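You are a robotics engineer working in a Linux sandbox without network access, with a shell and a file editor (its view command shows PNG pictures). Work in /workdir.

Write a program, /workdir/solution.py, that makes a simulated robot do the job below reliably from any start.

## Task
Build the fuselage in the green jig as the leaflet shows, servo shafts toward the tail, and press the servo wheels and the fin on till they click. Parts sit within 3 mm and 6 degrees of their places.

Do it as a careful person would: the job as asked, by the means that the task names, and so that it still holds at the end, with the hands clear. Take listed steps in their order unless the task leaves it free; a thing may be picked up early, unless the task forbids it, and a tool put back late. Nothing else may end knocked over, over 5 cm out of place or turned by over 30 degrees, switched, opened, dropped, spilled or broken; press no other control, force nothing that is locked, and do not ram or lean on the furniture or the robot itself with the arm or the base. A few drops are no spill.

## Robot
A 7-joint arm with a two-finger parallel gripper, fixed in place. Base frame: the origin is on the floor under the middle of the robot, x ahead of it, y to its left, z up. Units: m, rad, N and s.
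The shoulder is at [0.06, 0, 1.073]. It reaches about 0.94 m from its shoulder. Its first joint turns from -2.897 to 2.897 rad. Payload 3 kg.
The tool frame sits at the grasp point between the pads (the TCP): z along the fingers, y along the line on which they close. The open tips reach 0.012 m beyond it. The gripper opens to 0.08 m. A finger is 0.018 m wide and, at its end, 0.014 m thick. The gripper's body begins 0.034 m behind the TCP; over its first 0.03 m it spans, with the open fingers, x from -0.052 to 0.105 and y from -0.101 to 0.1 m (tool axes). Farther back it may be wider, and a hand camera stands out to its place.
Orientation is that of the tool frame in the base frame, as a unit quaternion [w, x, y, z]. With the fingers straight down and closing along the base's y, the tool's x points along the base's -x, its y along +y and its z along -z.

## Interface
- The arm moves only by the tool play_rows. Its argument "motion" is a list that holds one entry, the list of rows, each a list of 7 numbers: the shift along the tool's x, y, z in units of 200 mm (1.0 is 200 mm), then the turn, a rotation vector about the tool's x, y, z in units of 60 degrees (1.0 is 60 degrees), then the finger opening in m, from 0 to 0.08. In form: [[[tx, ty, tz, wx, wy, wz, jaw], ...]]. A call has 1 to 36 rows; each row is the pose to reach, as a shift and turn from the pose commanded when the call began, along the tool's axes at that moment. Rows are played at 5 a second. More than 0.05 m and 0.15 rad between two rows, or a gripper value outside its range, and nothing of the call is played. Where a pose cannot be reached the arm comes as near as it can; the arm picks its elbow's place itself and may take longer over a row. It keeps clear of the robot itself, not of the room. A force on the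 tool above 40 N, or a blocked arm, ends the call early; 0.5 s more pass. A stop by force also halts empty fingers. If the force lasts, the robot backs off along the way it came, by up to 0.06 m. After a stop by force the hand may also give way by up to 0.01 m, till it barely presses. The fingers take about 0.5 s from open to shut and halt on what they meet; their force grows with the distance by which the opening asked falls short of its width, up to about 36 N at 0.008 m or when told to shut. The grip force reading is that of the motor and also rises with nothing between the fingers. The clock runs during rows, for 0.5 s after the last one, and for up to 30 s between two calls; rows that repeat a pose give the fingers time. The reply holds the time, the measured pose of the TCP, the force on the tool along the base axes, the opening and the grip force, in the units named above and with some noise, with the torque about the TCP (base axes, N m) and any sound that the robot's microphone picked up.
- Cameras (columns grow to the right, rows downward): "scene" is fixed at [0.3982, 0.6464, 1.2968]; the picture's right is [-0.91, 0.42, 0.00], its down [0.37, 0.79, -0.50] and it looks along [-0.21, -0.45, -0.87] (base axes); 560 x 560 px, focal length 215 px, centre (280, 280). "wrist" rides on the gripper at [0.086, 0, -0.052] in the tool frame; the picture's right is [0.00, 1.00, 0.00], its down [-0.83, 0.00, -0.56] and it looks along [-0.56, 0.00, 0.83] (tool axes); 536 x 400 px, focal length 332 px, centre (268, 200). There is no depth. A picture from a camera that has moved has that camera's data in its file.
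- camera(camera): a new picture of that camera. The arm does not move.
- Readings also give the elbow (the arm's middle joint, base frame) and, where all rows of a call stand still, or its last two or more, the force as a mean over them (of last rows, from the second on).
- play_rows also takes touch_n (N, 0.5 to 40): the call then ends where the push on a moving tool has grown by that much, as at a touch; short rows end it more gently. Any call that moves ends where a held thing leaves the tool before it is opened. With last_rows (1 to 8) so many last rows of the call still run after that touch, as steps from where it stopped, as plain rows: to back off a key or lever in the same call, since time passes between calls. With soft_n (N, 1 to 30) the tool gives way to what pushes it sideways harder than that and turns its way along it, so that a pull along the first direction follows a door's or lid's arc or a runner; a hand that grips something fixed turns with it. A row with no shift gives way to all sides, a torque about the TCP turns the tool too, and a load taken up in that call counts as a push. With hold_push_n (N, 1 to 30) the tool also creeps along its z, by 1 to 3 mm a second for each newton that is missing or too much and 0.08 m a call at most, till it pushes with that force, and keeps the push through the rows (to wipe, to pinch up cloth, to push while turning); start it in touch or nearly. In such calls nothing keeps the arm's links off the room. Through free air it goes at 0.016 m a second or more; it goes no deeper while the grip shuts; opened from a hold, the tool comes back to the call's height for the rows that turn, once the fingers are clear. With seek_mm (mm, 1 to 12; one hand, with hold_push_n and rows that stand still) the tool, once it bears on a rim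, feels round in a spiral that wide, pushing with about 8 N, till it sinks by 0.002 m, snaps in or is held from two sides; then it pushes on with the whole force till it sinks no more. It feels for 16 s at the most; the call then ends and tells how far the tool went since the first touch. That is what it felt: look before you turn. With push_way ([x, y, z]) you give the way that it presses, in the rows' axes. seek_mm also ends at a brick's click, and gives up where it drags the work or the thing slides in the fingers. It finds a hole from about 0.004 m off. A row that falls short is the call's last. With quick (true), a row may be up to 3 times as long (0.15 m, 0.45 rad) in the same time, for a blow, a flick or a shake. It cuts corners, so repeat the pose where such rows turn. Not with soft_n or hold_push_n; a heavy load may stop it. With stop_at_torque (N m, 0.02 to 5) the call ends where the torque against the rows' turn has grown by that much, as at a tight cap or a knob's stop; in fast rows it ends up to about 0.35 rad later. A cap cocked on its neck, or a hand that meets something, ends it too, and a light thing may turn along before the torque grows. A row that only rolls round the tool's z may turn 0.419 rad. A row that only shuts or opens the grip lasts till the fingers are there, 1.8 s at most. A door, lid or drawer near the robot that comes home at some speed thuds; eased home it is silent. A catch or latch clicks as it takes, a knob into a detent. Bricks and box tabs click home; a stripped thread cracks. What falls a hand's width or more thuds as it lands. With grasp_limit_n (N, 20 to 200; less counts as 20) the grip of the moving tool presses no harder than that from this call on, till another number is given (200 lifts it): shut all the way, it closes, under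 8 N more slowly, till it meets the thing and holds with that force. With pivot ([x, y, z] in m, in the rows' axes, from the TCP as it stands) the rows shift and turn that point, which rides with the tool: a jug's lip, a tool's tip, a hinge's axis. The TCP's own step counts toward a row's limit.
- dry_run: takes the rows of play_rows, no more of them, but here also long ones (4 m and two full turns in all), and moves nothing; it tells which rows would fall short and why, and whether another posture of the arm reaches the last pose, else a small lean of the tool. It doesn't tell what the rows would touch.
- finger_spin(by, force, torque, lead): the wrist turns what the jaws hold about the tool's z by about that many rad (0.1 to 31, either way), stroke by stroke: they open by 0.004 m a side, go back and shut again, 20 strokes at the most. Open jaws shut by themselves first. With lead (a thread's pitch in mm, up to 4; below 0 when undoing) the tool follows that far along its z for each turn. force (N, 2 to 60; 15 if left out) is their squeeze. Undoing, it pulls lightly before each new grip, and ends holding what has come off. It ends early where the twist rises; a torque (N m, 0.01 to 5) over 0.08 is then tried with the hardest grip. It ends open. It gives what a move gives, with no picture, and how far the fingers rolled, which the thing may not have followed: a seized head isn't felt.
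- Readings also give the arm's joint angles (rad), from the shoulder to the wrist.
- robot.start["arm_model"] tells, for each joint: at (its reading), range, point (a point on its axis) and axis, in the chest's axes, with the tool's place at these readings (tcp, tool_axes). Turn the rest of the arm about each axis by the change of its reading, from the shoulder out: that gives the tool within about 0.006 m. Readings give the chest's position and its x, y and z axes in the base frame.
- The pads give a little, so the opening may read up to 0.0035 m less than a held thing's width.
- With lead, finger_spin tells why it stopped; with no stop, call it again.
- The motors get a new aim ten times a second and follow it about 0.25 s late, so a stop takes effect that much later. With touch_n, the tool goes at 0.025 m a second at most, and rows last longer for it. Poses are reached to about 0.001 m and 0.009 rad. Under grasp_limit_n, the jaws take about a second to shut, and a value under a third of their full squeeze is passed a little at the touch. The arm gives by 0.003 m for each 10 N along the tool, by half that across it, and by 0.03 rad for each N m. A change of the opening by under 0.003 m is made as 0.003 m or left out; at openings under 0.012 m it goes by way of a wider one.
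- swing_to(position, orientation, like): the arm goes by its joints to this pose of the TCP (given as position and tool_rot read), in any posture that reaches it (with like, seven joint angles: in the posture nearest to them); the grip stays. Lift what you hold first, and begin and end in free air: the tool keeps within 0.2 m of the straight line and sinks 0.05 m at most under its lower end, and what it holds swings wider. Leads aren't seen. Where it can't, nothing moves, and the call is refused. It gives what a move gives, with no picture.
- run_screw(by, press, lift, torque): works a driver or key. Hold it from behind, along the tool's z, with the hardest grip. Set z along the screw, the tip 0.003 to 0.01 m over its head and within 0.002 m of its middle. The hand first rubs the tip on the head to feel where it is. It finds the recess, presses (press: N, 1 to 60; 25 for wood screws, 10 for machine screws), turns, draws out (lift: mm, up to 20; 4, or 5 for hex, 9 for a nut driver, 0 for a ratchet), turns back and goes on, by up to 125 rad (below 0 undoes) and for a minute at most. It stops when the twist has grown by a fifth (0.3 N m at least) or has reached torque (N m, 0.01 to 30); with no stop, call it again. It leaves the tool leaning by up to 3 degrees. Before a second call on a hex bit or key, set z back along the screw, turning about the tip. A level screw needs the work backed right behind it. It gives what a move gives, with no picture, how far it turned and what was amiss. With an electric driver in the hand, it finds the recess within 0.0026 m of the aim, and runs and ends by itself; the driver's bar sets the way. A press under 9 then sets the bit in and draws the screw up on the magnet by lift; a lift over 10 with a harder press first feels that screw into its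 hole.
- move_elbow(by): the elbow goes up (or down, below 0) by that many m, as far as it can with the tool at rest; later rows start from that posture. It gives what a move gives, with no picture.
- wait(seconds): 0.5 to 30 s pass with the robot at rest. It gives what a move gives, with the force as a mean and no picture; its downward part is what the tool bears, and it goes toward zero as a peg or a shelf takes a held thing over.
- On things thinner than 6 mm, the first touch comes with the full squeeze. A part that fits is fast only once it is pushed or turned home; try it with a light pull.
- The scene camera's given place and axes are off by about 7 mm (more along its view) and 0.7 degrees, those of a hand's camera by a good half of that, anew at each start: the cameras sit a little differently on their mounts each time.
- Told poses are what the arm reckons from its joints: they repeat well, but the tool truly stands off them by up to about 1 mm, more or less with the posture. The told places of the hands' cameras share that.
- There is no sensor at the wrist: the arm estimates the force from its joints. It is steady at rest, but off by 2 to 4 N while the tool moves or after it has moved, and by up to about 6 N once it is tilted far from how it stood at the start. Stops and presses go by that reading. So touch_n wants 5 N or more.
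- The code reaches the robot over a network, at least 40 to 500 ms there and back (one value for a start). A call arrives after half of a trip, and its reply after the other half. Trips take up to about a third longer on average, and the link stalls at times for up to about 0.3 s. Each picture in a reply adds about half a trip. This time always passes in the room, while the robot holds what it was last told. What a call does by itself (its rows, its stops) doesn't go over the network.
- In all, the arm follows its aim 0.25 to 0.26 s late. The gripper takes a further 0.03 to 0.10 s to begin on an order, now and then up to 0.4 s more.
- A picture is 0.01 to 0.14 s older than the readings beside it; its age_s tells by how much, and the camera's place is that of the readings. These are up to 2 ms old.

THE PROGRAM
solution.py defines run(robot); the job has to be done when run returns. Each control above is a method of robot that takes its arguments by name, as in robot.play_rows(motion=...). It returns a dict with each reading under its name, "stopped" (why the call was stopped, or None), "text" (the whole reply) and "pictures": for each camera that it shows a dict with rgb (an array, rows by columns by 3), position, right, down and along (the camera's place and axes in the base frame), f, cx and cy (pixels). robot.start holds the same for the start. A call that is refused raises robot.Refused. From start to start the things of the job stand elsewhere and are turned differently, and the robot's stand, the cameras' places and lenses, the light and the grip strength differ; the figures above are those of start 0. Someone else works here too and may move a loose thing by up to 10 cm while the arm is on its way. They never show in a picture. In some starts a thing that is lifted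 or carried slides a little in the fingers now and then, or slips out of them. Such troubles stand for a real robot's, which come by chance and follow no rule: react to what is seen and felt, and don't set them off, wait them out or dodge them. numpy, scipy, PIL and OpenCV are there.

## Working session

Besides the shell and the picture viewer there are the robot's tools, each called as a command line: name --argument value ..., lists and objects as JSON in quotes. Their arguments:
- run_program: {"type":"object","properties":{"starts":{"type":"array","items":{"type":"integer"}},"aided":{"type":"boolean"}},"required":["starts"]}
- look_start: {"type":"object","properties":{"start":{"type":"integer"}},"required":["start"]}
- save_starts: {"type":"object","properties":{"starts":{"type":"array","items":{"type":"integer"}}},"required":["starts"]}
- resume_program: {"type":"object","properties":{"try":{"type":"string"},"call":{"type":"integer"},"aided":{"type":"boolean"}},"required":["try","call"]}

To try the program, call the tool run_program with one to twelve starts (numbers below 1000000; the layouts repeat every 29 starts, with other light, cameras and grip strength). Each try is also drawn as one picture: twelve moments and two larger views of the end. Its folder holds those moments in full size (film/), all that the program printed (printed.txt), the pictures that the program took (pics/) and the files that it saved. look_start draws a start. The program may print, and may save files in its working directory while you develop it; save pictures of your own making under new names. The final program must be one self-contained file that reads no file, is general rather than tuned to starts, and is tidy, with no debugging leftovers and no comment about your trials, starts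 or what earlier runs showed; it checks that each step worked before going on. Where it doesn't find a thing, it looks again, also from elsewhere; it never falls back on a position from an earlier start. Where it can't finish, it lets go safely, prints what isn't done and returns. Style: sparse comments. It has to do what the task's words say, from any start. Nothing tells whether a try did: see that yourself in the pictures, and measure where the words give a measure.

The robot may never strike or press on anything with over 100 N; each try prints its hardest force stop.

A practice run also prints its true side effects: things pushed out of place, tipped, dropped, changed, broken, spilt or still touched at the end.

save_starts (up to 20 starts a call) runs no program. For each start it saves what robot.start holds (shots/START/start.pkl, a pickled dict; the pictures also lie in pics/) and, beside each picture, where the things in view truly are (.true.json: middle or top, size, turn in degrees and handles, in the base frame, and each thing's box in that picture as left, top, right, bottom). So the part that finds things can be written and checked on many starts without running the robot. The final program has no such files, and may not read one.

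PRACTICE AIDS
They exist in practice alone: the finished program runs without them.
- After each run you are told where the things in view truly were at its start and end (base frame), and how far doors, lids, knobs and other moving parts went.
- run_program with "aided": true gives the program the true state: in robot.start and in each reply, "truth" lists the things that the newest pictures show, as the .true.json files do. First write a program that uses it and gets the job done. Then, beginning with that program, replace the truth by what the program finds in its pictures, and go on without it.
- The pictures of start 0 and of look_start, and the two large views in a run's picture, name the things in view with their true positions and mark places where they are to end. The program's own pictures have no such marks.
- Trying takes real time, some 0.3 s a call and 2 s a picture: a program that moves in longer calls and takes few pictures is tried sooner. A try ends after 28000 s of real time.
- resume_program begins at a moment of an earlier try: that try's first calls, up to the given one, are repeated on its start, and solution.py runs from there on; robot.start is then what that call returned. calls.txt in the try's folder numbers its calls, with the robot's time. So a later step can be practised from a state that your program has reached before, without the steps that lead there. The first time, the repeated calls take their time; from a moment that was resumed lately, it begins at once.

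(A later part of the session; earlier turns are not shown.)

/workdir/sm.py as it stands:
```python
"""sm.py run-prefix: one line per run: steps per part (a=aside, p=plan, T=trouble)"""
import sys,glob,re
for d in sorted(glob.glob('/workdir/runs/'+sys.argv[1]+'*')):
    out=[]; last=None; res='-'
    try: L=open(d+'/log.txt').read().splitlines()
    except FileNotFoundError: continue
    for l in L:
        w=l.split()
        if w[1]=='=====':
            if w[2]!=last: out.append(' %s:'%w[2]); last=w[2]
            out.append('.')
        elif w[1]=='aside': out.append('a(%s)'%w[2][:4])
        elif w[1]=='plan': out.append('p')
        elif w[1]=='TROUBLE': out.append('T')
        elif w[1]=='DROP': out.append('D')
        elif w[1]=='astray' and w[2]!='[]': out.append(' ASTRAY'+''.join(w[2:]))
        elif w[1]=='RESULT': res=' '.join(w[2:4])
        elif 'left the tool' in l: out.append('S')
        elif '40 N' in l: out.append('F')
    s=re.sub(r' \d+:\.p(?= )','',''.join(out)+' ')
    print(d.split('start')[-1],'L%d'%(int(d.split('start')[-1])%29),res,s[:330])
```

run_program --starts '[165,166,167,168,169,170,171,172,173,174,175,181]' --aided true

```text
start 165: the program ran to its end; ended at 1215 s after 708 calls; force stops 0; side effects: none; picture: runs/035_start165/film.png
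truly, at the start (base frame, m): forked former middle [0.186, 0.747, 0.781], turned 45.0 degrees; firewall middle [0.265, 0.668, 0.772], turned 45.0 degrees; low former middle [0.344, 0.589, 0.768], turned 45.0 degrees; window former middle [0.424, 0.51, 0.781], turned 45.0 degrees; nose hatch middle [0.596, 0.444, 0.754], turned -155.0 degrees; wing dowel middle [0.327, 0.287, 0.759], turned 45.0 degrees; wing dowel middle [0.355, 0.316, 0.759], turned 45.0 degrees; fuselage side middle [0.075, 0.441, 0.779], turned -40.0 degrees; fuselage side middle [0.097, 0.472, 0.779], turned -45.0 degrees; tail boom middle [0.257, 0.563, 0.773], turned -52.0 degrees; tailplane middle [0.281, 0.242, 0.754], turned 45.0 degrees; micro servo middle [0.568, 0.267, 0.76], turned 68.0 degrees; small battery middle [0.502, 0.233, 0.76], turned -39.0 degrees; receiver middle [0.387, 0.085, 0.761], turned 17.0 degrees; servo plate middle [0.317, 0.165, 0.752], turned 15.0 degrees; servo wheel middle [0.459, 0.194, 0.748], turned -25.0 degrees
truly, at the end (base frame, m): forked former middle [0.25, 0.536, 0.782], turned -45.0 degrees; firewall middle [0.123, 0.663, 0.773], turned -45.0 degrees; low former middle [0.313, 0.472, 0.769], turned 135.0 degrees; window former middle [0.186, 0.599, 0.782], turned -45.0 degrees; nose hatch middle [0.596, 0.444, 0.754], turned -155.0 degrees; fuselage side middle [0.196, 0.545, 0.789], turned -45.0 degrees; fuselage side middle [0.24, 0.589, 0.789], turned -45.0 degrees; tail boom middle [0.356, 0.429, 0.79], turned -45.0 degrees; tailplane middle [0.281, 0.242, 0.754], turned 45.0 degrees; micro servo middle [0.294, 0.515, 0.802], turned -45.0 degrees; micro servo middle [0.27, 0.491, 0.802], turned -45.0 degrees; small battery middle [0.154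, 0.63, 0.775], turned -45.0 degrees; receiver middle [0.218, 0.567, 0.78], turned 135.0 degrees; servo plate middle [0.282, 0.503, 0.801], turned 135.0 degrees; servo wheel middle [0.298, 0.511, 0.819], turned 126.0 degrees; servo wheel middle [0.274, 0.487, 0.819], turned 26.0 degrees
truly, parts that move: vice jaw slides from 0 (shut) to 80 (open) mm: 0 at the start, 0 to 0 on the way, 0 at the end; vice handle turns from 0 (shut) to 7200 (open) degrees: 0 at the start, 0 to 0 on the way, 0 at the end
Setback: the servo wheel slipped out of the fingers

start 166: the program ran to its end; ended at 1396 s after 865 calls; force stops 0; side effects: none; picture: runs/035_start166/film.png
truly, at the start (base frame, m): forked former middle [0.61, 0.297, 0.781], turned 0.0 degrees; firewall middle [0.61, 0.185, 0.772], turned 0.0 degrees; low former middle [0.61, 0.073, 0.768], turned 0.0 degrees; window former middle [0.61, -0.039, 0.781], turned 0.0 degrees; nose hatch middle [0.819, -0.258, 0.754], turned 149.0 degrees; wing dowel middle [0.385, -0.128, 0.759], turned 0.0 degrees; wing dowel middle [0.425, -0.128, 0.759], turned 0.0 degrees; fuselage side middle [0.277, 0.136, 0.773], turned -87.0 degrees; fuselage side middle [0.383, 0.125, 0.777], turned -89.0 degrees; tail boom middle [0.544, 0.033, 0.77], turned -89.0 degrees; tailplane middle [0.321, -0.141, 0.754], turned 0.0 degrees; micro servo middle [0.426, -0.019, 0.756], turned -98.0 degrees; micro servo middle [0.629, -0.38, 0.76], turned 162.0 degrees; small battery middle [0.619, -0.202, 0.756], turned 83.0 degrees; receiver middle [0.485, -0.238, 0.761], turned -3.0 degrees; servo plate middle [0.509, -0.323, 0.755], turned 9.0 degrees
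truly, at the end (base frame, m): forked former middle [0.505, 0.102, 0.782], turned -90.0 degrees; firewall middle [0.505, 0.282, 0.773], turned 90.0 degrees; low former middle [0.505, 0.012, 0.769], turned 90.0 degrees; window former middle [0.505, 0.192, 0.782], turned -90.0 degrees; nose hatch middle [0.819, -0.258, 0.754], turned 149.0 degrees; wing dowel middle [0.385, -0.128, 0.759], turned 0.0 degrees; wing dowel middle [0.425, -0.128, 0.759], turned 0.0 degrees; fuselage side middle [0.474, 0.146, 0.789], turned -90.0 degrees; fuselage side middle [0.536, 0.146, 0.789], turned -90.0 degrees; tail boom middle [0.505, -0.049, 0.79], turned -90.0 degrees; tailplane middle [0.321, -0.141, 0.754], turned 0.0 degrees; micro servo middle [0.521, 0.057, 0.802], turned -90.0 degrees; micro servo middle [0.488, 0.057, 0.802], turned -90.0 degrees; small battery middle [0.505, 0.236, 0.775], turned 90.0 degrees; receiver middle [0.506, 0.147, 0.78], turned 90.0 degrees; servo plate middle [0.505, 0.057, 0.801], turned 90.0 degrees
Setback: the battery has moved
Setback: the forked former slipped out of the fingers
Setback: the low former slipped out of the fingers

start 167: the program ran to its end; ended at 2172 s after 1153 calls; force stops 1, the hardest at 40 N; side effects: none; picture: runs/035_start167/film.png
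truly, at the start (base frame, m): forked former middle [0.292, 0.641, 0.781], turned 45.0 degrees; firewall middle [0.371, 0.562, 0.772], turned 45.0 degrees; low former middle [0.45, 0.483, 0.768], turned 45.0 degrees; window former middle [0.53, 0.404, 0.781], turned 45.0 degrees; nose hatch middle [0.813, 0.313, 0.754], turned 78.0 degrees; wing dowel middle [0.433, 0.181, 0.759], turned 45.0 degrees; wing dowel middle [0.461, 0.21, 0.759], turned 45.0 degrees; fuselage side middle [0.171, 0.334, 0.779], turned -45.0 degrees; fuselage side middle [0.203, 0.366, 0.779], turned -45.0 degrees; tail boom middle [0.385, 0.408, 0.773], turned -63.0 degrees; tailplane middle [0.396, 0.121, 0.754], turned 47.0 degrees; micro servo middle [0.545, 0.015, 0.76], turned -145.0 degrees; micro servo middle [0.495, 0.116, 0.756], turned -107.0 degrees; small battery middle [0.527, -0.047, 0.756], turned -33.0 degrees; receiver middle [0.594, 0.187, 0.76], turned -41.0 degrees; servo plate middle [0.709, 0.12, 0.75], turned 61.0 degrees
truly, at the end (base frame, m): forked former middle [0.356, 0.429, 0.782], turned 135.0 degrees; firewall middle [0.229, 0.557, 0.773], turned -45.0 degrees; low former middle [0.42, 0.366, 0.769], turned -45.0 degrees; window former middle [0.293, 0.493, 0.782], turned -45.0 degrees; nose hatch middle [0.813, 0.313, 0.754], turned 78.0 degrees; wing dowel middle [0.461, 0.21, 0.759], turned 45.0 degrees; fuselage side middle [0.303, 0.439, 0.789], turned -45.0 degrees; fuselage side middle [0.347, 0.484, 0.789], turned -45.0 degrees; tail boom middle [0.462, 0.323, 0.79], turned -45.0 degrees; tailplane middle [0.396, 0.121, 0.754], turned 47.0 degrees; micro servo middle [0.375, 0.385, 0.802], turned -45.0 degrees; micro servo middle [0.399,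 0.41, 0.802], turned -45.0 degrees; small battery middle [0.26, 0.525, 0.775], turned -45.0 degrees; receiver middle [0.324, 0.461, 0.78], turned 134.0 degrees; servo plate middle [0.388, 0.398, 0.801], turned -45.0 degrees; servo wheel middle [0.403, 0.406, 0.819], turned 69.0 degrees
truly, parts that move: vice jaw slides from 0 (shut) to 80 (open) mm: 0 at the start, 0 to 0 on the way, 0 at the end
Setback: the window former slipped out of the fingers
Setback: the low former slipped out of the fingers
Setback: the grip on the low former failed
Setback: the grip on the low former failed
Setback: the side slipped out of the fingers
Setback: the side slipped out of the fingers
Setback: the grip on the servo plate failed
Setback: the servo wheel slipped out of the fingers
Setback: the servo wheel slipped out of the fingers

start 168: the program ran to its end; ended at 1246 s after 734 calls; force stops 0; side effects: none; picture: runs/035_start168/film.png
truly, at the start (base frame, m): forked former middle [0.61, 0.347, 0.781], turned 0.0 degrees; firewall middle [0.61, 0.235, 0.772], turned 0.0 degrees; low former middle [0.61, 0.123, 0.768], turned 0.0 degrees; window former middle [0.61, 0.011, 0.781], turned 0.0 degrees; nose hatch middle [0.784, -0.192, 0.754], turned 71.0 degrees; wing dowel middle [0.385, -0.078, 0.759], turned 0.0 degrees; wing dowel middle [0.425, -0.078, 0.759], turned 0.0 degrees; fuselage side middle [0.288, 0.177, 0.775], turned -92.0 degrees; fuselage side middle [0.352, 0.215, 0.779], turned -90.0 degrees; tail boom middle [0.407, 0.217, 0.772], turned -90.0 degrees; tailplane middle [0.31, -0.095, 0.754], turned 2.0 degrees; micro servo middle [0.438, 0.002, 0.756], turned 38.0 degrees; micro servo middle [0.412, -0.157, 0.756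], turned 10.0 degrees; small battery middle [0.463, -0.311, 0.76], turned 59.0 degrees; receiver middle [0.813, -0.285, 0.761], turned -34.0 degrees; servo plate middle [0.541, -0.225, 0.751], turned 13.0 degrees
truly, at the end (base frame, m): forked former middle [0.505, 0.152, 0.782], turned -90.0 degrees; firewall middle [0.505, 0.332, 0.773], turned -90.0 degrees; low former middle [0.651, -0.129, 0.741], turned 30.0 degrees; window former middle [0.505, 0.242, 0.782], turned 90.0 degrees; nose hatch middle [0.784, -0.192, 0.754], turned 71.0 degrees; wing dowel middle [0.385, -0.078, 0.759], turned 0.0 degrees; wing dowel middle [0.425, -0.078, 0.759], turned 0.0 degrees; fuselage side middle [0.537, 0.197, 0.789], turned -90.0 degrees; fuselage side middle [0.474, 0.197, 0.789], turned -90.0 degrees; tail boom middle [0.407, 0.217, 0.772], turned -90.0 degrees; tailplane middle [0.31, -0.095, 0.754], turned 2.0 degrees; micro servo middle [0.487, 0.106, 0.802], turned -89.0 degrees; micro servo middle [0.521, 0.107, 0.802], turned -89.0 degrees; small battery middle [0.506, 0.286, 0.775], turned 90.0 degrees; receiver middle [0.506, 0.197, 0.78], turned -90.0 degrees; servo plate middle [0.505, 0.107, 0.801], turned 90.0 degrees
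Setback: the window former slipped out of the fingers
Setback: the forked former slipped out of the fingers
Setback: the low former slipped out of the fingers
Setback: the grip on the low former failed
Setback: the grip on the low former failed
Setback: the grip on the low former failed
Setback: the servo wheel slipped out of the fingers

start 169: the program ran to its end; ended at 2418 s after 1320 calls; force stops 1, the hardest at 40 N; side effects: none; picture: runs/035_start169/film.png
truly, at the start (base frame, m): forked former middle [0.327, 0.677, 0.781], turned 45.0 degrees; firewall middle [0.407, 0.598, 0.772], turned 45.0 degrees; low former middle [0.486, 0.518, 0.768], turned 45.0 degrees; window former middle [0.565, 0.439, 0.781], turned 45.0 degrees; nose hatch middle [0.736, 0.4, 0.754], turned -146.0 degrees; wing dowel middle [0.468, 0.217, 0.759], turned 45.0 degrees; wing dowel middle [0.497, 0.245, 0.759], turned 45.0 degrees; fuselage side middle [0.206, 0.369, 0.779], turned -45.0 degrees; fuselage side middle [0.248, 0.357, 0.777], turned -46.0 degrees; tail boom middle [0.212, 0.612, 0.766], turned 105.0 degrees; tailplane middle [0.438, 0.156, 0.754], turned 48.0 degrees; micro servo middle [0.74, 0.136, 0.76], turned 110.0 degrees; micro servo middle [0.644, 0.158, 0.76], turned 158.0 degrees; small battery middle [0.556, 0.156, 0.758], turned 92.0 degrees; receiver middle [0.557, 0.006, 0.753], turned -74.0 degrees; servo plate middle [0.838, 0.339, 0.741], turned -85.0 degrees
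truly, at the end (base frame, m): forked former middle [0.391, 0.465, 0.782], turned -45.0 degrees; firewall middle [0.264, 0.592, 0.773], turned -45.0 degrees; low former middle [0.454, 0.401, 0.769], turned 135.0 degrees; window former middle [0.327, 0.528, 0.782], turned 135.0 degrees; nose hatch middle [0.736, 0.4, 0.754], turned -146.0 degrees; wing dowel middle [0.468, 0.217, 0.759], turned 45.0 degrees; wing dowel middle [0.497, 0.245, 0.759], turned 45.0 degrees; fuselage side middle [0.381, 0.519, 0.789], turned -45.0 degrees; fuselage side middle [0.337, 0.474, 0.789], turned -45.0 degrees; tail boom middle [0.497, 0.359, 0.79], turned -45.0 degrees; tailplane middle [0.438, 0.156, 0.754], turned 48.0 degrees; micro servo middle [0.411, 0.42, 0.802], turned -44.0 degrees; small battery middle [0.296, 0.56, 0.775], turned 135.0 degrees; receiver middle [0.359, 0.496, 0.78], turned -45.0 degrees; servo plate middle [0.422, 0.432, 0.801], turned 135.0 degrees; servo wheel middle [0.438, 0.44, 0.819], turned -46.0 degrees
truly, parts that move: vice jaw slides from 0 (shut) to 80 (open) mm: 0 at the start, 0 to 0 on the way, 0 at the end; vice handle turns from 0 (shut) to 7200 (open) degrees: 0 at the start, 0 to 0 on the way, 0 at the end
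Setback: the firewall slipped out of the fingers
Setback: the grip on the firewall failed
Setback: the forked former slipped out of the fingers
Setback: the grip on the servo plate failed
Setback: the servo wheel has moved
Setback: the servo wheel slipped out of the fingers
Setback: the servo wheel slipped out of the fingers
Setback: the servo wheel was not found
Setback: the servo wheel was not found
Setback: the servo wheel was not found

start 170: the program ran to its end; ended at 1234 s after 753 calls; force stops 0; side effects: none; picture: runs/035_start170/film.png
truly, at the start (base frame, m): forked former middle [0.221, 0.783, 0.781], turned 45.0 degrees; firewall middle [0.301, 0.704, 0.772], turned 45.0 degrees; low former middle [0.38, 0.624, 0.768], turned 45.0 degrees; window former middle [0.459, 0.545, 0.781], turned 45.0 degrees; nose hatch middle [0.728, 0.572, 0.754], turned -3.0 degrees; wing dowel middle [0.362, 0.323, 0.759], turned 45.0 degrees; wing dowel middle [0.391, 0.351, 0.759], turned 45.0 degrees; fuselage side middle [0.1, 0.475, 0.779], turned -45.0 degrees; fuselage side middle [0.132, 0.507, 0.779], turned -45.0 degrees; tail boom middle [0.284, 0.529, 0.773], turned -47.0 degrees; tailplane middle [0.295, 0.278, 0.754], turned 44.0 degrees; micro servo middle [0.465, 0.062, 0.756], turned -146.0 degrees; micro servo middle [0.457, 0.115, 0.756], turned 149.0 degrees; small battery middle [0.529, 0.277, 0.76], turned 133.0 degrees; receiver middle [0.642, 0.222, 0.761], turned -122.0 degrees; servo plate middle [0.426, 0.189, 0.752], turned 58.0 degrees
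truly, at the end (base frame, m): forked former middle [0.285, 0.571, 0.782], turned 135.0 degrees; firewall middle [0.158, 0.698, 0.773], turned -45.0 degrees; low former middle [0.349, 0.507, 0.769], turned 135.0 degrees; window former middle [0.222, 0.634, 0.782], turned -45.0 degrees; nose hatch middle [0.728, 0.572, 0.754], turned -3.0 degrees; fuselage side middle [0.232, 0.58, 0.789], turned -45.0 degrees; fuselage side middle [0.276, 0.625, 0.789], turned -45.0 degrees; tail boom middle [0.391, 0.464, 0.79], turned -45.0 degrees; tailplane middle [0.295, 0.278, 0.754], turned 44.0 degrees; micro servo middle [0.329, 0.551, 0.802], turned -45.0 degrees; micro servo middle [0.305, 0.526, 0.802], turned -45.0 degrees; small battery middle [0.189, 0.666, 0.775], turned 135.0 degrees; receiver middle [0.253, 0.603, 0.78], turned 134.0 degrees; servo plate middle [0.317, 0.539, 0.801], turned 135.0 degrees; servo wheel middle [0.333, 0.547, 0.819], turned 162.0 degrees; servo wheel middle [0.309, 0.523, 0.819], turned -63.0 degrees
truly, parts that move: vice jaw slides from 0 (shut) to 80 (open) mm: 0 at the start, 0 to 0 on the way, 0 at the end; vice handle turns from 0 (shut) to 7200 (open) degrees: 0 at the start, 0 to 0 on the way, 0 at the end
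Setback: the window former slipped out of the fingers
Setback: the low former slipped out of the fingers
Setback: the servo wheel slipped out of the fingers

start 171: the program ran to its end; ended at 1973 s after 1028 calls; force stops 0; side effects: none; picture: runs/035_start171/film.png
truly, at the start (base frame, m): forked former middle [0.327, 0.677, 0.781], turned 45.0 degrees; firewall middle [0.407, 0.598, 0.772], turned 45.0 degrees; low former middle [0.486, 0.518, 0.768], turned 45.0 degrees; window former middle [0.565, 0.439, 0.781], turned 45.0 degrees; nose hatch middle [0.68, 0.377, 0.754], turned 39.0 degrees; wing dowel middle [0.468, 0.217, 0.759], turned 45.0 degrees; wing dowel middle [0.497, 0.245, 0.759], turned 45.0 degrees; fuselage side middle [0.206, 0.369, 0.779], turned -45.0 degrees; fuselage side middle [0.238, 0.401, 0.779], turned -45.0 degrees; tail boom middle [0.204, 0.512, 0.771], turned -43.0 degrees; tailplane middle [0.43, 0.149, 0.754], turned 50.0 degrees; micro servo middle [0.763, 0.128, 0.756], turned 15.0 degrees; micro servo middle [0.681, 0.144, 0.76], turned -11.0 degrees; small battery middle [0.558, 0.162, 0.756], turned -153.0 degrees; receiver middle [0.731, 0.293, 0.765], turned 145.0 degrees; servo plate middle [0.822, 0.417, 0.741], turned -73.0 degrees
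truly, at the end (base frame, m): forked former middle [0.391, 0.465, 0.782], turned -45.0 degrees; firewall middle [0.264, 0.592, 0.773], turned -45.0 degrees; low former middle [0.455, 0.401, 0.769], turned 135.0 degrees; window former middle [0.07, 0.525, 0.741], turned -48.0 degrees; nose hatch middle [0.68, 0.377, 0.754], turned 39.0 degrees; wing dowel middle [0.468, 0.217, 0.759], turned 45.0 degrees; wing dowel middle [0.497, 0.245, 0.759], turned 45.0 degrees; fuselage side middle [0.337, 0.475, 0.789], turned -45.0 degrees; fuselage side middle [0.382, 0.519, 0.789], turned -45.0 degrees; tail boom middle [0.497, 0.359, 0.79], turned -45.0 degrees; tailplane middle [0.43, 0.149, 0.754], turned 50.0 degrees; micro servo middle [0.435, 0.445, 0.802], turned -46.0 degrees; micro servo middle [0.41, 0.421, 0.802], turned -45.0 degrees; small battery middle [0.296, 0.56, 0.775], turned 135.0 degrees; receiver middle [0.359, 0.496, 0.78], turned 135.0 degrees; servo plate middle [0.422, 0.433, 0.801], turned 135.0 degrees
Setback: the window former slipped out of the fingers
Setback: the servo wheel slipped out of the fingers
Setback: the servo wheel does not go in

start 172: the program ran to its end; ended at 1822 s after 923 calls; force stops 0; side effects: none; picture: runs/035_start172/film.png
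truly, at the start (base frame, m): forked former middle [0.257, 0.677, 0.781], turned 45.0 degrees; firewall middle [0.336, 0.598, 0.772], turned 45.0 degrees; low former middle [0.415, 0.518, 0.768], turned 45.0 degrees; window former middle [0.494, 0.439, 0.781], turned 45.0 degrees; nose hatch middle [0.598, 0.329, 0.754], turned -130.0 degrees; wing dowel middle [0.398, 0.217, 0.759], turned 45.0 degrees; wing dowel middle [0.426, 0.245, 0.759], turned 45.0 degrees; fuselage side middle [0.136, 0.369, 0.779], turned -45.0 degrees; fuselage side middle [0.168, 0.401, 0.779], turned -45.0 degrees; tail boom middle [0.205, 0.441, 0.772], turned -45.0 degrees; tailplane middle [0.363, 0.158, 0.754], turned 51.0 degrees; micro servo middle [0.213, 0.239, 0.756], turned 140.0 degrees; micro servo middle [0.554, -0.01, 0.756], turned -86.0 degrees; small battery middle [0.709, 0.158, 0.759], turned -101.0 degrees; receiver middle [0.606, 0.157, 0.765], turned 9.0 degrees; servo plate middle [0.793, 0.404, 0.741], turned -178.0 degrees
truly, at the end (base frame, m): forked former middle [0.32, 0.464, 0.782], turned 135.0 degrees; firewall middle [0.193, 0.592, 0.773], turned -45.0 degrees; low former middle [0.384, 0.401, 0.769], turned 135.0 degrees; window former middle [0.257, 0.528, 0.782], turned -45.0 degrees; nose hatch middle [0.598, 0.329, 0.754], turned -130.0 degrees; wing dowel middle [0.398, 0.217, 0.759], turned 45.0 degrees; wing dowel middle [0.426, 0.245, 0.759], turned 45.0 degrees; fuselage side middle [0.266, 0.474, 0.789], turned -45.0 degrees; fuselage side middle [0.311, 0.519, 0.789], turned -45.0 degrees; tail boom middle [0.427, 0.358, 0.79], turned -45.0 degrees; tailplane middle [0.363, 0.158, 0.754], turned 51.0 degrees; micro servo middle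 [0.363, 0.445, 0.802], turned -45.0 degrees; micro servo middle [0.339, 0.421, 0.802], turned -45.0 degrees; small battery middle [0.225, 0.56, 0.775], turned 135.0 degrees; receiver middle [0.288, 0.497, 0.78], turned 135.0 degrees; servo plate middle [0.351, 0.433, 0.801], turned -45.0 degrees
Setback: the firewall slipped out of the fingers
Setback: the window former slipped out of the fingers
Setback: the forked former slipped out of the fingers
Setback: the servo wheel slipped out of the fingers
Setback: the servo wheel slipped out of the fingers

start 173: the program ran to its end; ended at 3111 s after 1737 calls; force stops 0; side effects: none; picture: runs/035_start173/film.png
truly, at the start (base frame, m): forked former middle [0.221, 0.712, 0.781], turned 45.0 degrees; firewall middle [0.301, 0.633, 0.772], turned 45.0 degrees; low former middle [0.38, 0.554, 0.768], turned 45.0 degrees; window former middle [0.459, 0.474, 0.781], turned 45.0 degrees; nose hatch middle [0.756, 0.371, 0.754], turned -17.0 degrees; wing dowel middle [0.362, 0.252, 0.759], turned 45.0 degrees; wing dowel middle [0.391, 0.28, 0.759], turned 45.0 degrees; fuselage side middle [0.06, 0.409, 0.775], turned -40.0 degrees; fuselage side middle [0.132, 0.436, 0.779], turned -45.0 degrees; tail boom middle [0.17, 0.477, 0.772], turned -45.0 degrees; tailplane middle [0.317, 0.206, 0.754], turned 45.0 degrees; micro servo middle [0.383, 0.112, 0.756], turned 33.0 degrees; micro servo middle [0.668, 0.228, 0.76], turned -33.0 degrees; small battery middle [0.562, 0.369, 0.756], turned -94.0 degrees; receiver middle [0.761, 0.253, 0.748], turned 57.0 degrees; servo plate middle [0.586, 0.25, 0.753], turned -36.0 degrees
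truly, at the end (base frame, m): forked former middle [0.285, 0.5, 0.782], turned -45.0 degrees; firewall middle [0.158, 0.627, 0.773], turned -45.0 degrees; low former middle [0.349, 0.437, 0.769], turned 135.0 degrees; window former middle [0.222, 0.564, 0.782], turned 135.0 degrees; nose hatch middle [0.756, 0.371, 0.754], turned -17.0 degrees; wing dowel middle [0.362, 0.252, 0.759], turned 45.0 degrees; wing dowel middle [0.391, 0.28, 0.759], turned 45.0 degrees; fuselage side middle [0.232, 0.51, 0.789], turned -45.0 degrees; fuselage side middle [0.276, 0.554, 0.789], turned -45.0 degrees; tail boom middle [0.391, 0.394, 0.79], turned -45.0 degrees; tailplane middle [0.317, 0.206, 0.754], turned 45.0 degrees; micro servo middle [0.305, 0.457, 0.802], turned -45.0 degrees; small battery middle [0.19, 0.595, 0.775], turned -45.0 degrees; receiver middle [0.253, 0.532, 0.78], turned -46.0 degrees; servo plate middle [0.317, 0.469, 0.801], turned -45.0 degrees; servo wheel middle [0.333, 0.477, 0.819], turned -2.0 degrees
truly, parts that move: vice jaw slides from 0 (shut) to 80 (open) mm: 0 at the start, 0 to 0 on the way, 0 at the end; vice handle turns from 0 (shut) to 7200 (open) degrees: 0 at the start, 0 to 0 on the way, 0 at the end
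Setback: the forked former cannot be lined up
Setback: the forked former slipped out of the fingers
Setback: the forked former slipped out of the fingers
Setback: the low former slipped out of the fingers
Setback: the side slipped out of the fingers
Setback: the grip on the servo failed
Setback: the servo wheel slipped out of the fingers
Setback: the servo wheel was not found
Setback: the servo wheel cannot be gripped
Setback: the servo wheel was not found
Setback: the servo wheel was not found

start 174: the program ran to its end; ended at 2315 s after 1213 calls; force stops 0; side effects: none; picture: runs/035_start174/film.png
truly, at the start (base frame, m): forked former middle [0.221, 0.783, 0.781], turned 45.0 degrees; firewall middle [0.301, 0.704, 0.772], turned 45.0 degrees; low former middle [0.38, 0.624, 0.768], turned 45.0 degrees; window former middle [0.459, 0.545, 0.781], turned 45.0 degrees; nose hatch middle [0.719, 0.49, 0.754], turned 98.0 degrees; wing dowel middle [0.362, 0.323, 0.759], turned 45.0 degrees; wing dowel middle [0.391, 0.351, 0.759], turned 45.0 degrees; fuselage side middle [0.1, 0.475, 0.779], turned -45.0 degrees; fuselage side middle [0.132, 0.507, 0.779], turned -45.0 degrees; tail boom middle [0.15, 0.644, 0.77], turned -52.0 degrees; tailplane middle [0.317, 0.277, 0.754], turned 45.0 degrees; micro servo middle [0.595, 0.43, 0.756], turned -158.0 degrees; micro servo middle [0.467, 0.083, 0.756], turned -54.0 degrees; small battery middle [0.393, 0.163, 0.751], turned 133.0 degrees; receiver middle [0.506, 0.473, 0.761], turned -62.0 degrees; servo plate middle [0.575, 0.316, 0.753], turned 58.0 degrees
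truly, at the end (base frame, m): forked former middle [0.285, 0.571, 0.782], turned 135.0 degrees; firewall middle [0.158, 0.698, 0.773], turned 135.0 degrees; low former middle [0.348, 0.507, 0.769], turned 135.0 degrees; window former middle [0.574, 0.482, 0.741], turned 145.0 degrees; nose hatch middle [0.719, 0.49, 0.754], turned 98.0 degrees; fuselage side middle [0.231, 0.58, 0.789], turned -45.0 degrees; fuselage side middle [0.275, 0.625, 0.789], turned -45.0 degrees; tail boom middle [0.391, 0.464, 0.79], turned -45.0 degrees; micro servo middle [0.328, 0.55, 0.802], turned -44.0 degrees; micro servo middle [0.304, 0.526, 0.802], turned -45.0 degrees; small battery middle [0.19, 0.666, 0.775], turned 135.0 degrees; receiver middle [0.253, 0.602, 0.78], turned -45.0 degrees; servo plate middle [0.316, 0.538, 0.801], turned 136.0 degrees; servo wheel middle [0.332, 0.546, 0.819], turned -154.0 degrees; servo wheel middle [0.308, 0.522, 0.819], turned -13.0 degrees; tail fin middle [0.666, 0.352, 0.785], turned -45.0 degrees
truly, parts that move: vice jaw slides from 0 (shut) to 80 (open) mm: 0 at the start, 0 to 0 on the way, 0 at the end; vice handle turns from 0 (shut) to 7200 (open) degrees: 0 at the start, 0 to 0 on the way, 0 at the end
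Setback: the window former slipped out of the fingers
Setback: the forked former slipped out of the fingers
Setback: the grip on the forked former failed
Setback: the grip on the forked former failed
Setback: the low former slipped out of the fingers
Setback: the servo wheel slipped out of the fingers

start 175: the program ran to its end; ended at 1418 s after 771 calls; force stops 0; side effects: none; picture: runs/035_start175/film.png
truly, at the start (base frame, m): forked former middle [0.292, 0.641, 0.781], turned 45.0 degrees; firewall middle [0.371, 0.562, 0.772], turned 45.0 degrees; low former middle [0.45, 0.483, 0.768], turned 45.0 degrees; window former middle [0.529, 0.404, 0.781], turned 45.0 degrees; nose hatch middle [0.77, 0.432, 0.754], turned -78.0 degrees; wing dowel middle [0.433, 0.182, 0.759], turned 45.0 degrees; wing dowel middle [0.461, 0.21, 0.759], turned 45.0 degrees; fuselage side middle [0.171, 0.334, 0.779], turned -45.0 degrees; fuselage side middle [0.203, 0.366, 0.779], turned -45.0 degrees; tail boom middle [0.229, 0.503, 0.771], turned 112.0 degrees; tailplane middle [0.387, 0.136, 0.754], turned 45.0 degrees; micro servo middle [0.479, 0.06, 0.759], turned -62.0 degrees; micro servo middle [0.508, 0.144, 0.756], turned -127.0 degrees; small battery middle [0.601, 0.155, 0.76], turned 27.0 degrees; receiver middle [0.681, 0.093, 0.765], turned -129.0 degrees; servo plate middle [0.413, 0.111, 0.757], turned -123.0 degrees
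truly, at the end (base frame, m): forked former middle [0.355, 0.429, 0.782], turned 135.0 degrees; firewall middle [0.228, 0.557, 0.773], turned 135.0 degrees; low former middle [0.419, 0.366, 0.769], turned 135.0 degrees; window former middle [0.292, 0.493, 0.782], turned 135.0 degrees; nose hatch middle [0.77, 0.432, 0.754], turned -78.0 degrees; wing dowel middle [0.433, 0.182, 0.759], turned 45.0 degrees; wing dowel middle [0.461, 0.21, 0.759], turned 45.0 degrees; fuselage side middle [0.301, 0.439, 0.789], turned -45.0 degrees; fuselage side middle [0.346, 0.483, 0.789], turned -45.0 degrees; tail boom middle [0.461, 0.323, 0.79], turned -45.0 degrees; tailplane middle [0.387, 0.136, 0.754], turned 45.0 degrees; micro servo middle [0.374, 0.386, 0.802], turned -45.0 degrees; micro servo middle [0.399, 0.409, 0.802], turned -45.0 degrees; small battery middle [0.261, 0.525, 0.775], turned -45.0 degrees; receiver middle [0.324, 0.462, 0.78], turned 135.0 degrees; servo plate middle [0.387, 0.398, 0.801], turned -45.0 degrees
Setback: the receiver has moved
Setback: the window former slipped out of the fingers
Setback: the forked former slipped out of the fingers

start 181: the program ran to its end; ended at 2904 s after 1178 calls; force stops 4, the hardest at 41 N; side effects: none; picture: runs/035_start181/film.png
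truly, at the start (base frame, m): forked former middle [0.292, 0.641, 0.781], turned 45.0 degrees; firewall middle [0.371, 0.562, 0.772], turned 45.0 degrees; low former middle [0.45, 0.483, 0.768], turned 45.0 degrees; window former middle [0.529, 0.404, 0.781], turned 45.0 degrees; nose hatch middle [0.624, 0.342, 0.754], turned -45.0 degrees; wing dowel middle [0.433, 0.182, 0.759], turned 45.0 degrees; wing dowel middle [0.461, 0.21, 0.759], turned 45.0 degrees; fuselage side middle [0.171, 0.334, 0.779], turned -45.0 degrees; fuselage side middle [0.203, 0.366, 0.779], turned -45.0 degrees; tail boom middle [0.225, 0.502, 0.77], turned -60.0 degrees; tailplane middle [0.388, 0.106, 0.754], turned 43.0 degrees; micro servo middle [0.502, 0.137, 0.756], turned -129.0 degrees; micro servo middle [0.469, -0.011, 0.756], turned -103.0 degrees; small battery middle [0.653, 0.06, 0.76], turned -159.0 degrees; receiver middle [0.818, 0.383, 0.761], turned -40.0 degrees; servo plate middle [0.569, 0.221, 0.757], turned 129.0 degrees
truly, at the end (base frame, m): forked former middle [0.356, 0.429, 0.782], turned 135.0 degrees; firewall middle [0.229, 0.556, 0.773], turned 135.0 degrees; low former middle [0.42, 0.365, 0.769], turned 135.0 degrees; window former middle [0.104, 0.531, 0.741], turned -112.0 degrees; nose hatch middle [0.624, 0.342, 0.754], turned -45.0 degrees; wing dowel middle [0.461, 0.21, 0.759], turned 45.0 degrees; fuselage side middle [0.302, 0.438, 0.789], turned -45.0 degrees; fuselage side middle [0.346, 0.483, 0.789], turned -45.0 degrees; tail boom middle [0.463, 0.322, 0.79], turned -45.0 degrees; tailplane middle [0.388, 0.106, 0.754], turned 43.0 degrees; micro servo middle [0.399, 0.409, 0.802], turned -45.0 degrees; micro servo middle [0.375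, 0.385, 0.802], turned -45.0 degrees; small battery middle [0.26, 0.525, 0.775], turned 135.0 degrees; receiver middle [0.324, 0.462, 0.78], turned 135.0 degrees; servo plate middle [0.387, 0.397, 0.801], turned -45.0 degrees; servo wheel middle [0.379, 0.381, 0.819], turned -38.0 degrees
truly, parts that move: vice jaw slides from 0 (shut) to 80 (open) mm: 0 at the start, 0 to 0 on the way, 0 at the end; vice handle turns from 0 (shut) to 7200 (open) degrees: 0 at the start, 0 to 0 on the way, 0 at the end
Setback: the window former slipped out of the fingers
Setback: the forked former slipped out of the fingers
Setback: the forked former cannot be lined up
Setback: the boom has moved
Setback: the servo wheel slipped out of the fingers
Setback: the servo wheel has moved
Setback: the servo wheel has moved
Setback: the grip on the servo wheel failed
Setback: the servo wheel slipped out of the fingers
```

```bash
cd /workdir
python3 sm.py 035 | cut -c1-330; grep -h "FAILED" runs/035_*/log.txt | wc -l; grep FAILED runs/035_*/log.txt
```

```text
165 L20 ['dowel', 'dowel',  0:.a(boom).p 13:.pDT.a(serv).p 14:. 
166 L21 ['dowel', 'dowel',  0:.a(boom).pT.p 4:.pDT.p..p 5:.pDT.p 14:. 
167 L22 ['dowel', 'dowel',  0:.a(boom).p 3:.pDT.a(wind)F.a(wind).p 5:.pDT.a(low).a(low).pT.pT.p 6:.pST.a(side)ST.a(side).p 9:.a(serv)T.a(serv).p 12:.pDT.a(serv).p 13:.pDT.p 14:. 
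168 L23 ['low former',  2:.pD 3:.pDT.p 4:.pDT. 5:.pDT.a(low)T.a(low)T.a(low)T 6:.a(low).p 12:.pDT.p 14:. 
169 L24 ['servo wheel',  0:.a(boom).p 1:.a(rece).p 2:.pDT.a(fire)T.a(fire).p 4:.pDT.p 9:.a(serv)T.pF 12:.pT.pDT.p 13:.pDT.T.T.T 14:. 
170 L25 ['dowel', 'dowel',  0:.a(boom).p 3:.pDT.p 5:.pDT.p 12:.pDT.p 14:. 
171 L26 ['window former',  3:.pDT.a(wind)......a(wind). 9:.....p 13:.pDT.a(serv).pT.p 14:. 
172 L27 ['dowel', 'dowel',  0:.a(batt).p 2:.pDT.a(fire).p 3:.pDT.a(wind).p 4:.pDT.p 12:.pDT.p 13:.pDT.a(serv).p 14:. 
173 L28 ['servo wheel',  1:.a(rece).a(rece).p 4:.pDT.a(fork)ST.a(fork).a(fork)ST.a(fork).a(fork).p 5:.pDT. 7:.pST.p 11:.pT.a(serv).p 12:.pDT.p 13:.T.T.T.T 14:. 
174 L0 ['window former',  0:.a(boom).a(batt).a(batt).p 3:.pDT.a(wind)....... 4:.pDT.a(fork).a(fork)T.a(fork)T.a(fork).a(fork).p 5:.pDT.a(low).a(low).p 12:.pDT.a(serv).p 14:. 
175 L1 ['dowel', 'dowel',  0:.a(boom).p 1:.pT.p 3:.pDT.p 4:.pDT.p 13:.p.. 14:. 
181 L7 ['window former',  0:.a(boom).p 3:.pDT.a(wind)....... 4:.pDT.pT.p 8:.a(serv)FFF.pT.p 12:.pDT.a(serv)T.a(serv).pT.pT 13:.pDT.. 14:. 
7
runs/035_start168/log.txt:368 FAILED low former
runs/035_start169/log.txt:1319 FAILED servo wheel
runs/035_start171/log.txt:345 FAILED window former
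runs/035_start173/log.txt:1736 FAILED servo wheel
runs/035_start174/log.txt:440 FAILED window former
runs/035_start181/log.txt:388 FAILED window former
runs/035_start181/log.txt:1121 FAILED servo wheel
```

```bash
cd /workdir; cat lg.sh; W=170 ./lg.sh 035_start171 170 346 | grep -v "drift\|!!" | tail -52; W=170 ./lg.sh 035_start174 240 441 | grep "DROP\|drag\|aside\|plan\|find\|TROUBLE" | tail -32
```

```text
#!/bin/bash
# lg.sh run [from] [to]
awk -v a=${2:-38} -v b=${3:-99999} '$1>=a && $1<=b' /workdir/runs/$1/log.txt | grep -v drift | sed -e 's/play_rows stopped in row [0-9]*: the force on the tool changed by as much as was asked.*got/TOUCH/' -e 's/ \[\]$//' -e 's/-0\.0\b/0/g; s/\b0\.0\b/0/g; s/\b0\./\./g' | cut -c1-${W:-170}
171 down False False 65.10 [.1, 1.9, 2.0] [-.1 0 .1|.1 0 .3]
173 gripped 2.60 3 [.2, 2.0, 2.1] [-.2 -.1 0|.1 0 .3]
176 DROP window former (122.2 31.5 80.3|-50.1 0 .2) from 80.28
180 TROUBLE the window former slipped out of the fingers 
181 ===== 3 window former clock 319.70 cpu 46.30 real 353.34
191 find window former (106.0 52.1 18.3|42.5 -89.4 -109.6) .56 .82 .89 2
198 find window former (105.9 52.0 18.2|-168.9 -89.8 101.5) .59 .90 .95 2
198 aside window former (-147.5 -185.0 1.5|0 90.0 0) (-11.1 0 47.5|180.0 -90.0 0) 58.40 72.40 72.40 False None 4.01 22.88
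206 pre-grasp .55 .87 [-.1 -.2 .6|0 0 .3]
208 down False False 28.89 [-.4, 1.1, 1.1] [0 .3 0|-.2 -.1 0]
210 gripped 57.20 58.40 [-.4, 1.1, 1.1] [0 .3 .1|-.2 -.1 0]
216   firm .58 .89 slid .58 .89 .01
216 in hand False [-.2 -.2 .1|-.2 .4 -.2]
218 set down [.5 -.2 .8|-.1 -.4 .1]
221 ===== 3 window former clock 408.10 cpu 64.48 real 415.00
229 find window former (-147.4 -184.9 1.6|20.5 89.9 21.1) .45 .94 .82 2
233 drag window former (-98.8 -208.0 15.1|3.3 0 180.0) (-119.2 -174.6 1.6|20.5 89.9 21.1) 21.61 [-.1 -.5 -.4|0 .1 0] [0, 2.0, 2.0]
234 dragged [28.4, 9.8, -.1] [-1.0, 2.2, 3.8]
236 ===== 3 window former clock 448.70 cpu 77.14 real 445.45
245 find window former (-139.6 -182.2 1.4|-154.2 89.9 -154.9) .45 .92 .81 2
249 drag window former (-103.0 -152.5 14.8|-29.9 0 180.0) (-111.4 -171.9 1.4|-154.2 89.9 -154.9) 21.70 [-.3 -.3 -.6|.1 .2 .1] [1.2, 2.3, .6]
250 dragged [28.3, 10.1, -.3] [-.4, .9, 3.2]
252 ===== 3 window former clock 490.10 cpu 90.30 real 485.42
261 find window former (-128.8 -176.1 1.4|-166.9 89.9 -167.0) .46 .91 .82 2
265 drag window former (-60.0 -163.4 14.8|-8.5 0 180.0) (-157.0 -165.8 1.4|-166.9 89.9 -167.0) 21.67 [.3 0 -.8|-.1 0 0] [.4, 1.1, .2]
266 dragged [-28.0, 10.0, .2] [1.3, .6, 2.7]
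268 ===== 3 window former clock 531.80 cpu 103.33 real 534.21
276 find window former (-142.3 -171.2 1.5|150.7 89.9 150.2) .46 .91 .82 2
280 drag window former (-101.9 -163.1 15.7|12.4 1.2 177.4) (-114.1 -181.4 1.5|150.7 89.9 150.2) 21.66 [.3 0 -.2|-.2 .1 .2] [.2, -1.4, 2.2]
281 dragged [28.0, -10.3, -2.3] [1.1, .1, .8]
283 ===== 3 window former clock 571.60 cpu 117.29 real 566.28
293 find window former (-123.9 -173.9 1.4|-30.6 -89.9 -152.5) .47 .90 .83 2
298 drag window former (-68.9 -151.7 14.8|12.6 0 180.0) (-152.1 -184.2 1.4|149.4 89.9 152.5) 23.18 [.2 0 -.7|0 -.1 .2] [-.1, 2.8, .2]
299 dragged [-28.3, -10.3, 0] [1.8, 1.3, 4.5]
301 ===== 3 window former clock 618.30 cpu 132.03 real 606.15
309 find window former (-139.3 -178.7 1.5|178.0 -89.8 -1.2) .45 .92 .81 2
309 aside window former (-147.5 -185.0 1.5|0 90.0 0) (-11.1 0 47.5|180.0 -90.0 0) 58.40 72.40 72.40 False None 4.41 23.28
314 pre-grasp .47 .93 [.1 -.3 .4|-.5 .4 -.2]
316 down True True 12.54 [-.6, .2, 2.1] [.2 .3 .2|.1 .1 .2]
319 gripped 57.20 58.40 [-.4, .8, .3] [-.1 .5 1.1|.1 .1 .2]
325   firm .58 .92 slid .58 .92 .04
325 in hand False [-.1 -.2 -.2|0 .3 -.2]
327 set down [.7 .1 -.3|-.1 -.1 0]
330 ===== 3 window former clock 680.40 cpu 146.37 real 663.61
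338 find window former (-148.1 -184.7 1.6|-12.4 89.8 -11.8) .45 .93 .82 2
343 drag window former (-81.1 -220.9 16.4|-133.9 -1.3 -176.1) (-118.1 -184.7 1.6|-12.4 89.8 -11.8) 21.82 [0 .4 .1|-.2 -.1 0] [-1.1, .5, 2.6]
344 dragged [29.4, 0, 0] [-2.1, 2.4, 3.8]
345 FAILED window former
346 ===== 4 forked former clock 723.20 cpu 159.65 real 709.93
254 find window former (321.2 105.0 3.5|90.0 .3 -.2) .65 .74 .95 2
254 plan window former (90.0 0 5.0|0 0 0) (0 -22.0 61.0|90.0 0 180.0) 3 17.00 17.00 False None .66 .72
268 DROP window former (169.9 25.4 66.0|-131.3 .3 -.1) from 65.98
272 TROUBLE the window former slipped out of the fingers 
281 find window former (171.7 31.8 20.1|97.0 -88.1 125.9) .67 .64 .93 2
288 find window former (171.7 31.8 20.2|95.3 -87.9 127.4) .62 .71 .91 2
288 aside window former (430.0 137.5 1.5|-90.0 90.0 0) (-11.1 0 2.0|180.0 -90.0 0) 36 50.00 50.00 False None 5.40 24.92
321 find window former (429.6 138.1 1.5|24.0 89.9 114.1) .58 .94 .96 2
326 drag window former (457.3 121.8 15.1|-33.3 0 180.0) (424.4 167.7 1.5|24.0 89.9 114.1) 21.97 [-.4 -.4 -.2|.1 -.2 .1] [-1.0, -2.7, -1.4]
327 dragged [-5.4, 28.5, 0] [-1.2, -4.4, 2.4]
339 find window former (426.0 151.8 1.5|-32.8 89.9 54.0) .56 .94 .93 2
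343 drag window former (454.7 134.7 15.1|-91.2 0 -180.0) (441.0 177.8 1.5|-32.8 89.9 54.0) 22.22 [-.1 .2 0|0 .2 0] [.7, .6, -.2]
344 dragged [14.9, 26.2, 0] [-1.1, -1.8, 1.5]
355 find window former (432.8 164.6 1.5|-57.5 89.9 28.2) .58 .95 .96 2
359 drag window former (412.5 99.2 15.1|-32.0 0 180.0) (462.8 216.6 1.5|-57.5 89.9 28.2) 21.84 [.3 .3 0|-.1 0 .1] [1.4, -2.0, -1.3]
360 dragged [29.9, 51.9, 0] [-1.8, -1.3, 3.1]
371 find window former (442.7 183.3 1.5|161.3 89.9 -112.5) .58 .95 .96 2
378 find window former (442.6 183.1 1.6|-152.2 89.9 -66.0) .57 .93 .95 2
383 drag window former (460.6 153.4 15.1|-33.4 0 180.0) (419.6 163.8 1.6|-152.2 89.9 -66.0) 21.97 [-.4 -1.0 -.3|.1 0 0] [-.8, -2.7, -1.3]
384 dragged [-23.4, -20.0, -.1] [-1.3, -2.8, .8]
396 find window former (434.2 179.0 1.5|-126.5 -89.8 -139.6) .58 .94 .95 2
402 drag window former (418.7 111.5 14.8|74.4 0 180.0) (419.2 153.0 1.5|53.5 89.8 139.6) 21.97 [.1 .5 -.5|.2 0 -.1] [-.4, -2.1, -.1]
403 dragged [-15.1, -26.2, -.1] [0, -1.5, 2.3]
417 find window former (423.0 162.3 1.5|-163.3 -89.9 -101.6) .57 .94 .95 2
421 drag window former (443.0 152.1 15.1|-59.2 0 180.0) (438.0 136.4 1.5|16.7 89.9 101.6) 21.64 [-.3 -.4 -.1|.1 .2 0] [-1.1, -3.9, .2]
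422 dragged [14.2, -26.9, .2] [-2.0, -.7, 1.9]
433 find window former (430.4 152.7 1.6|-153.1 -89.9 -112.7) .59 .94 .96 2
438 drag window former (432.8 84.0 15.0|-6.0 0 180.0) (475.4 230.6 1.6|26.9 89.9 112.7) 22.54 [-.3 .3 -.2|.1 .1 0] [-.3, -3.8, -.4]
439 dragged [44.6, 77.9, 0] [-1.5, -.5, 1.4]
```

```bash
cd /workdir; grep -h "aside window\|plan window" runs/035_start{167,172,181,175,170}/log.txt | cut -c1-190; grep "drag\|find servo plate\|plan servo plate" runs/035_start171/log.txt | tail -16 | cut -c1-170; sed -n '/^def formers/,/^def /p' src/b_models.py; grep -n "SLOTS" src/b_models.py src/d_jig.py | head -5; cat sim.py | head -60
```

```text
193 plan window former (90.0 0.0 5.0|0.0 0.0 0.0) (0.0 -22.0 61.0|90.0 0.0 180.0) 3 17.00 17.00 False None 0.66 0.72
226 aside window former (-177.1 -95.0 11.9|180.0 82.0 180.0) (-11.8 0.0 49.1|0.0 -85.0 180.0) 58.40 80.00 72.40 True None 6.06 24.19
260 aside window former (180.0 0.0 5.0|0.0 0.0 0.0) (14.1 0.0 57.8|0.0 50.0 180.0) 58.40 72.40 72.40 False None 7.52 14.32
297 plan window former (90.0 0.0 5.0|0.0 0.0 0.0) (0.0 22.0 61.0|-90.0 0.0 180.0) 3 17.00 17.00 False None 0.66 0.72
261 plan window former (90.0 0.0 5.0|0.0 0.0 0.0) (0.0 -22.0 61.0|90.0 0.0 180.0) 3 17.00 17.00 False None 0.66 0.72
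295 aside window former (270.0 0.0 5.0|0.0 0.0 0.0) (-14.0 0.0 55.2|0.0 -60.0 180.0) 58.40 72.40 72.40 False None 7.22 14.63
326 plan window former (90.0 0.0 5.0|0.0 0.0 0.0) (0.0 22.0 61.0|-90.0 0.0 180.0) 3 17.00 17.00 False None 0.66 0.72
199 plan window former (90.0 0.0 5.0|0.0 0.0 0.0) (0.0 22.0 61.0|-90.0 0.0 180.0) 3 17.00 17.00 False None 0.66 0.72
231 aside window former (-113.8 -62.5 1.5|120.0 -90.0 0.0) (12.1 0.0 47.5|-180.0 90.0 0.0) 58.40 72.40 72.40 False None 4.60 23.52
219 plan window former (90.0 0.0 5.0|0.0 0.0 0.0) (0.0 -22.0 61.0|90.0 0.0 180.0) 3 17.00 17.00 False None 0.66 0.72
245 plan window former (90.0 0.0 5.0|0.0 0.0 0.0) (0.0 22.0 67.0|-90.0 0.0 180.0) 3 17.00 17.00 False None 0.65 0.71
199 plan window former (90.0 0.0 5.0|0.0 0.0 0.0) (0.0 -22.0 61.0|90.0 0.0 180.0) 3 17.00 17.00 False None 0.66 0.72
225 plan window former (90.0 0.0 5.0|0.0 0.0 0.0) (0.0 22.0 61.0|-90.0 0.0 180.0) 3 17.00 17.00 False None 0.60 0.66
574 drag servo plate (510.2 247.8 18.4|-93.9 30.2 -180.0) (564.0 232.9 1.8|-27.5 -0.1 -0.5) 9.54 [-0.9 -0.3 0.1|0.0 -0.1 0.1] [1.3, -0.5, 0.3]
575 dragged [45.9, -39.1, -2.0] [0.6, -0.7, 1.2]
586 find servo plate (524.2 266.4 1.6|153.5 0.2 -0.0) 0.69 0.77 1.00 2
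594 find servo plate (524.0 266.5 1.5|153.6 0.1 -0.0) 0.66 0.83 0.99 2
598 drag servo plate (507.5 246.7 17.6|-92.8 24.0 -180.0) (554.0 214.5 1.5|-26.4 -0.1 0.0) 9.75 [-1.3 -0.3 -0.7|0.0 0.2 -0.1] [0.3, 0.5, 1.1]
599 dragged [29.8, -52.6, -1.6] [1.7, 1.8, 0.9]
610 find servo plate (528.2 261.0 1.4|-26.6 -0.1 0.1) 0.61 0.82 0.94 2
618 find servo plate (527.8 260.7 1.5|-26.3 -0.1 -0.1) 0.65 0.81 0.97 2
624 drag servo plate (530.3 232.6 17.5|79.4 -20.8 180.0) (573.8 222.1 1.5|-26.3 -0.1 -0.1) 9.26 [1.2 -0.2 -0.6|-0.1 0.1 -0.2] [-0.5, -0.5, 1.2]
625 dragged [45.7, -39.3, -1.1] [0.6, 1.1, 0.8]
639 find servo plate (529.5 259.8 1.6|154.1 0.2 -0.0) 0.70 0.78 1.01 2
647 find servo plate (529.7 259.6 1.9|154.2 0.1 0.1) 0.65 0.81 0.98 2
651 drag servo plate (503.3 232.5 18.8|-71.5 27.6 177.2) (559.7 207.6 1.9|-25.8 -0.1 -0.1) 9.12 [-0.4 -0.6 -0.1|0.0 0.1 -0.1] [-0.3, 0.7, 0.8]
652 dragged [29.8, -52.6, -0.2] [1.4, 2.5, 3.1]
663 find servo plate (555.9 213.1 1.4|-21.2 0.0 0.0) 0.60 0.86 0.95 2
689 plan servo plate (225.0 0.0 60.5|0.0 0.0 0.0) (0.0 3.2 12.5|90.0 10.0 180.0) 52 66.00 66.00 False None 2.32 2.46
def formers():
    return [former(55, 'ply', holes=[circle(0, 40, 7)]), former(75, holes=[octagon(-19, 19, 29, 64, 5)]),
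            former(75, cut=[(20, 75), (20, 51), (16, 47), (7.5, 47), (5.3, 43), (5.3, 34)]),
            former(49, cut=[(7.5, 49), (5.3, 45), (5.3, 34)])]


def battery():
src/b_models.py:5:SLOTS = (0, 90, 180, 270)
src/b_models.py:10:    slots = [rect(x - 2.9, x + 2.9, -20, 20) for x in SLOTS]
src/b_models.py:12:            *[box('floor', x + 4, x + 86, -28.5, 28.5, 16, 19) for x in SLOTS[:3]],
"""sim.py layouts... : offline run of the planner with a perfect arm and perfect sight"""
__name0__=__name__; __name__='x'
exec(open('/workdir/tmp/t9.py').read())
class Ref(Exception): pass
class FakeArm:
    def __init__(s,b):
        s.kinematics=b.arm.kinematics; s.pose=b.arm.pose; s.width=s.jaw=80; s.grip=0; s.snaps=0; s.stopped=None; s.force=np.zeros(3); s.b=b
        s.joints=s.kinematics.solve([s.pose])[0][0]; s.robot=type('R',(),{'Refused':Ref})
    def follow(s,path,pace=40,**o):
        s.pose=path[-1]; q,st=s.kinematics.solve([s.pose]); s.joints=q[0]
        if not np.isfinite(st[0]): OUT.append('   ! unreachable '+ypr(s.b.tool)+' q4 %.2f'%q[0,3])
        return True
    def play(s,poses,**o):
        if o.get('hold_push_n',0)>=20: s.snaps+=1
    def set_jaw(s,mm): s.jaw=s.width=mm if mm else s.grip
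    def rest(s,*a): pass
    def reaches(s,p): return True
    def swing(s,g,q): s.pose=g; s.joints=q
class Seen:
    def __init__(s,shape,T,*a,**k): s.pose=T; s.edges=s.colours=s.quality=s.score=1; s.found=True
Sighting=Fit=Seen
def in_hand(part,tool,grasped,*a): return tool@grasped,False
class Scorer:
    def __init__(s,*a): pass
    def __call__(s,p): return -np.abs(np.arange(len(p))-len(p)//2)
def best_views(*a): return []
OUT=[]
def log(*a):
    if a[0] in('aside','drag','swung','TROUBLE','TROUBLE again','tour','no low way') or a[0]=='plan' and (VERB or a[-1]>6): OUT.append('   '+' '.join(map(_fmt,a)))
def checkpoint(*a): pass
def note(*a): pass
def print_(*a): pass
Fitting.push=lambda s,d,**k: s.arm.follow([s.bench.told(s.short_of(max(d,0)))])
class Sim(Builder):
    def look(s): return None
    def shoot(s): return None,None
    def register(s,*a): return None
    def clues(s,*a): return []
    def remeasure(s,*a): return True
    def find(s,part,*a,**k): part.prior=np.eye(6); return Seen(None,part.pose)
    def feel_down(s,goal,*a): s.glide(goal); return False
    def grasp(s,part,hold,views): s.arm.grip=hold.grip.width; super().grasp(part,hold,views)
    def set_down(s,plan):
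        part=s.held; super().set_down(plan)
        part.pose=part.tidy(part.pose)
def make(f):
    b=offline(f); b.__class__=Sim; b.drift=np.eye(4); b.arm=FakeArm(b); return b
VERB=False
if __name0__=='__main__':
    import builtins,io,contextlib
    for n in sys.argv[1:]:
        if n=='-v': VERB=True; continue
        t=time.time(); b=make(n if '/' in n else f'lay/{n}.pkl'); OUT.clear()
        with contextlib.redirect_stdout(io.StringIO()):
            for p in b.parts:
                if not b.place(p): OUT.append('   FAILED '+p.name+' '+ypr(p.pose)); p.pose,p.placed=p.goal,True
        print(n,'%.0fs'%(time.time()-t)); print('\n'.join(dict.fromkeys(OUT)),flush=True)
```

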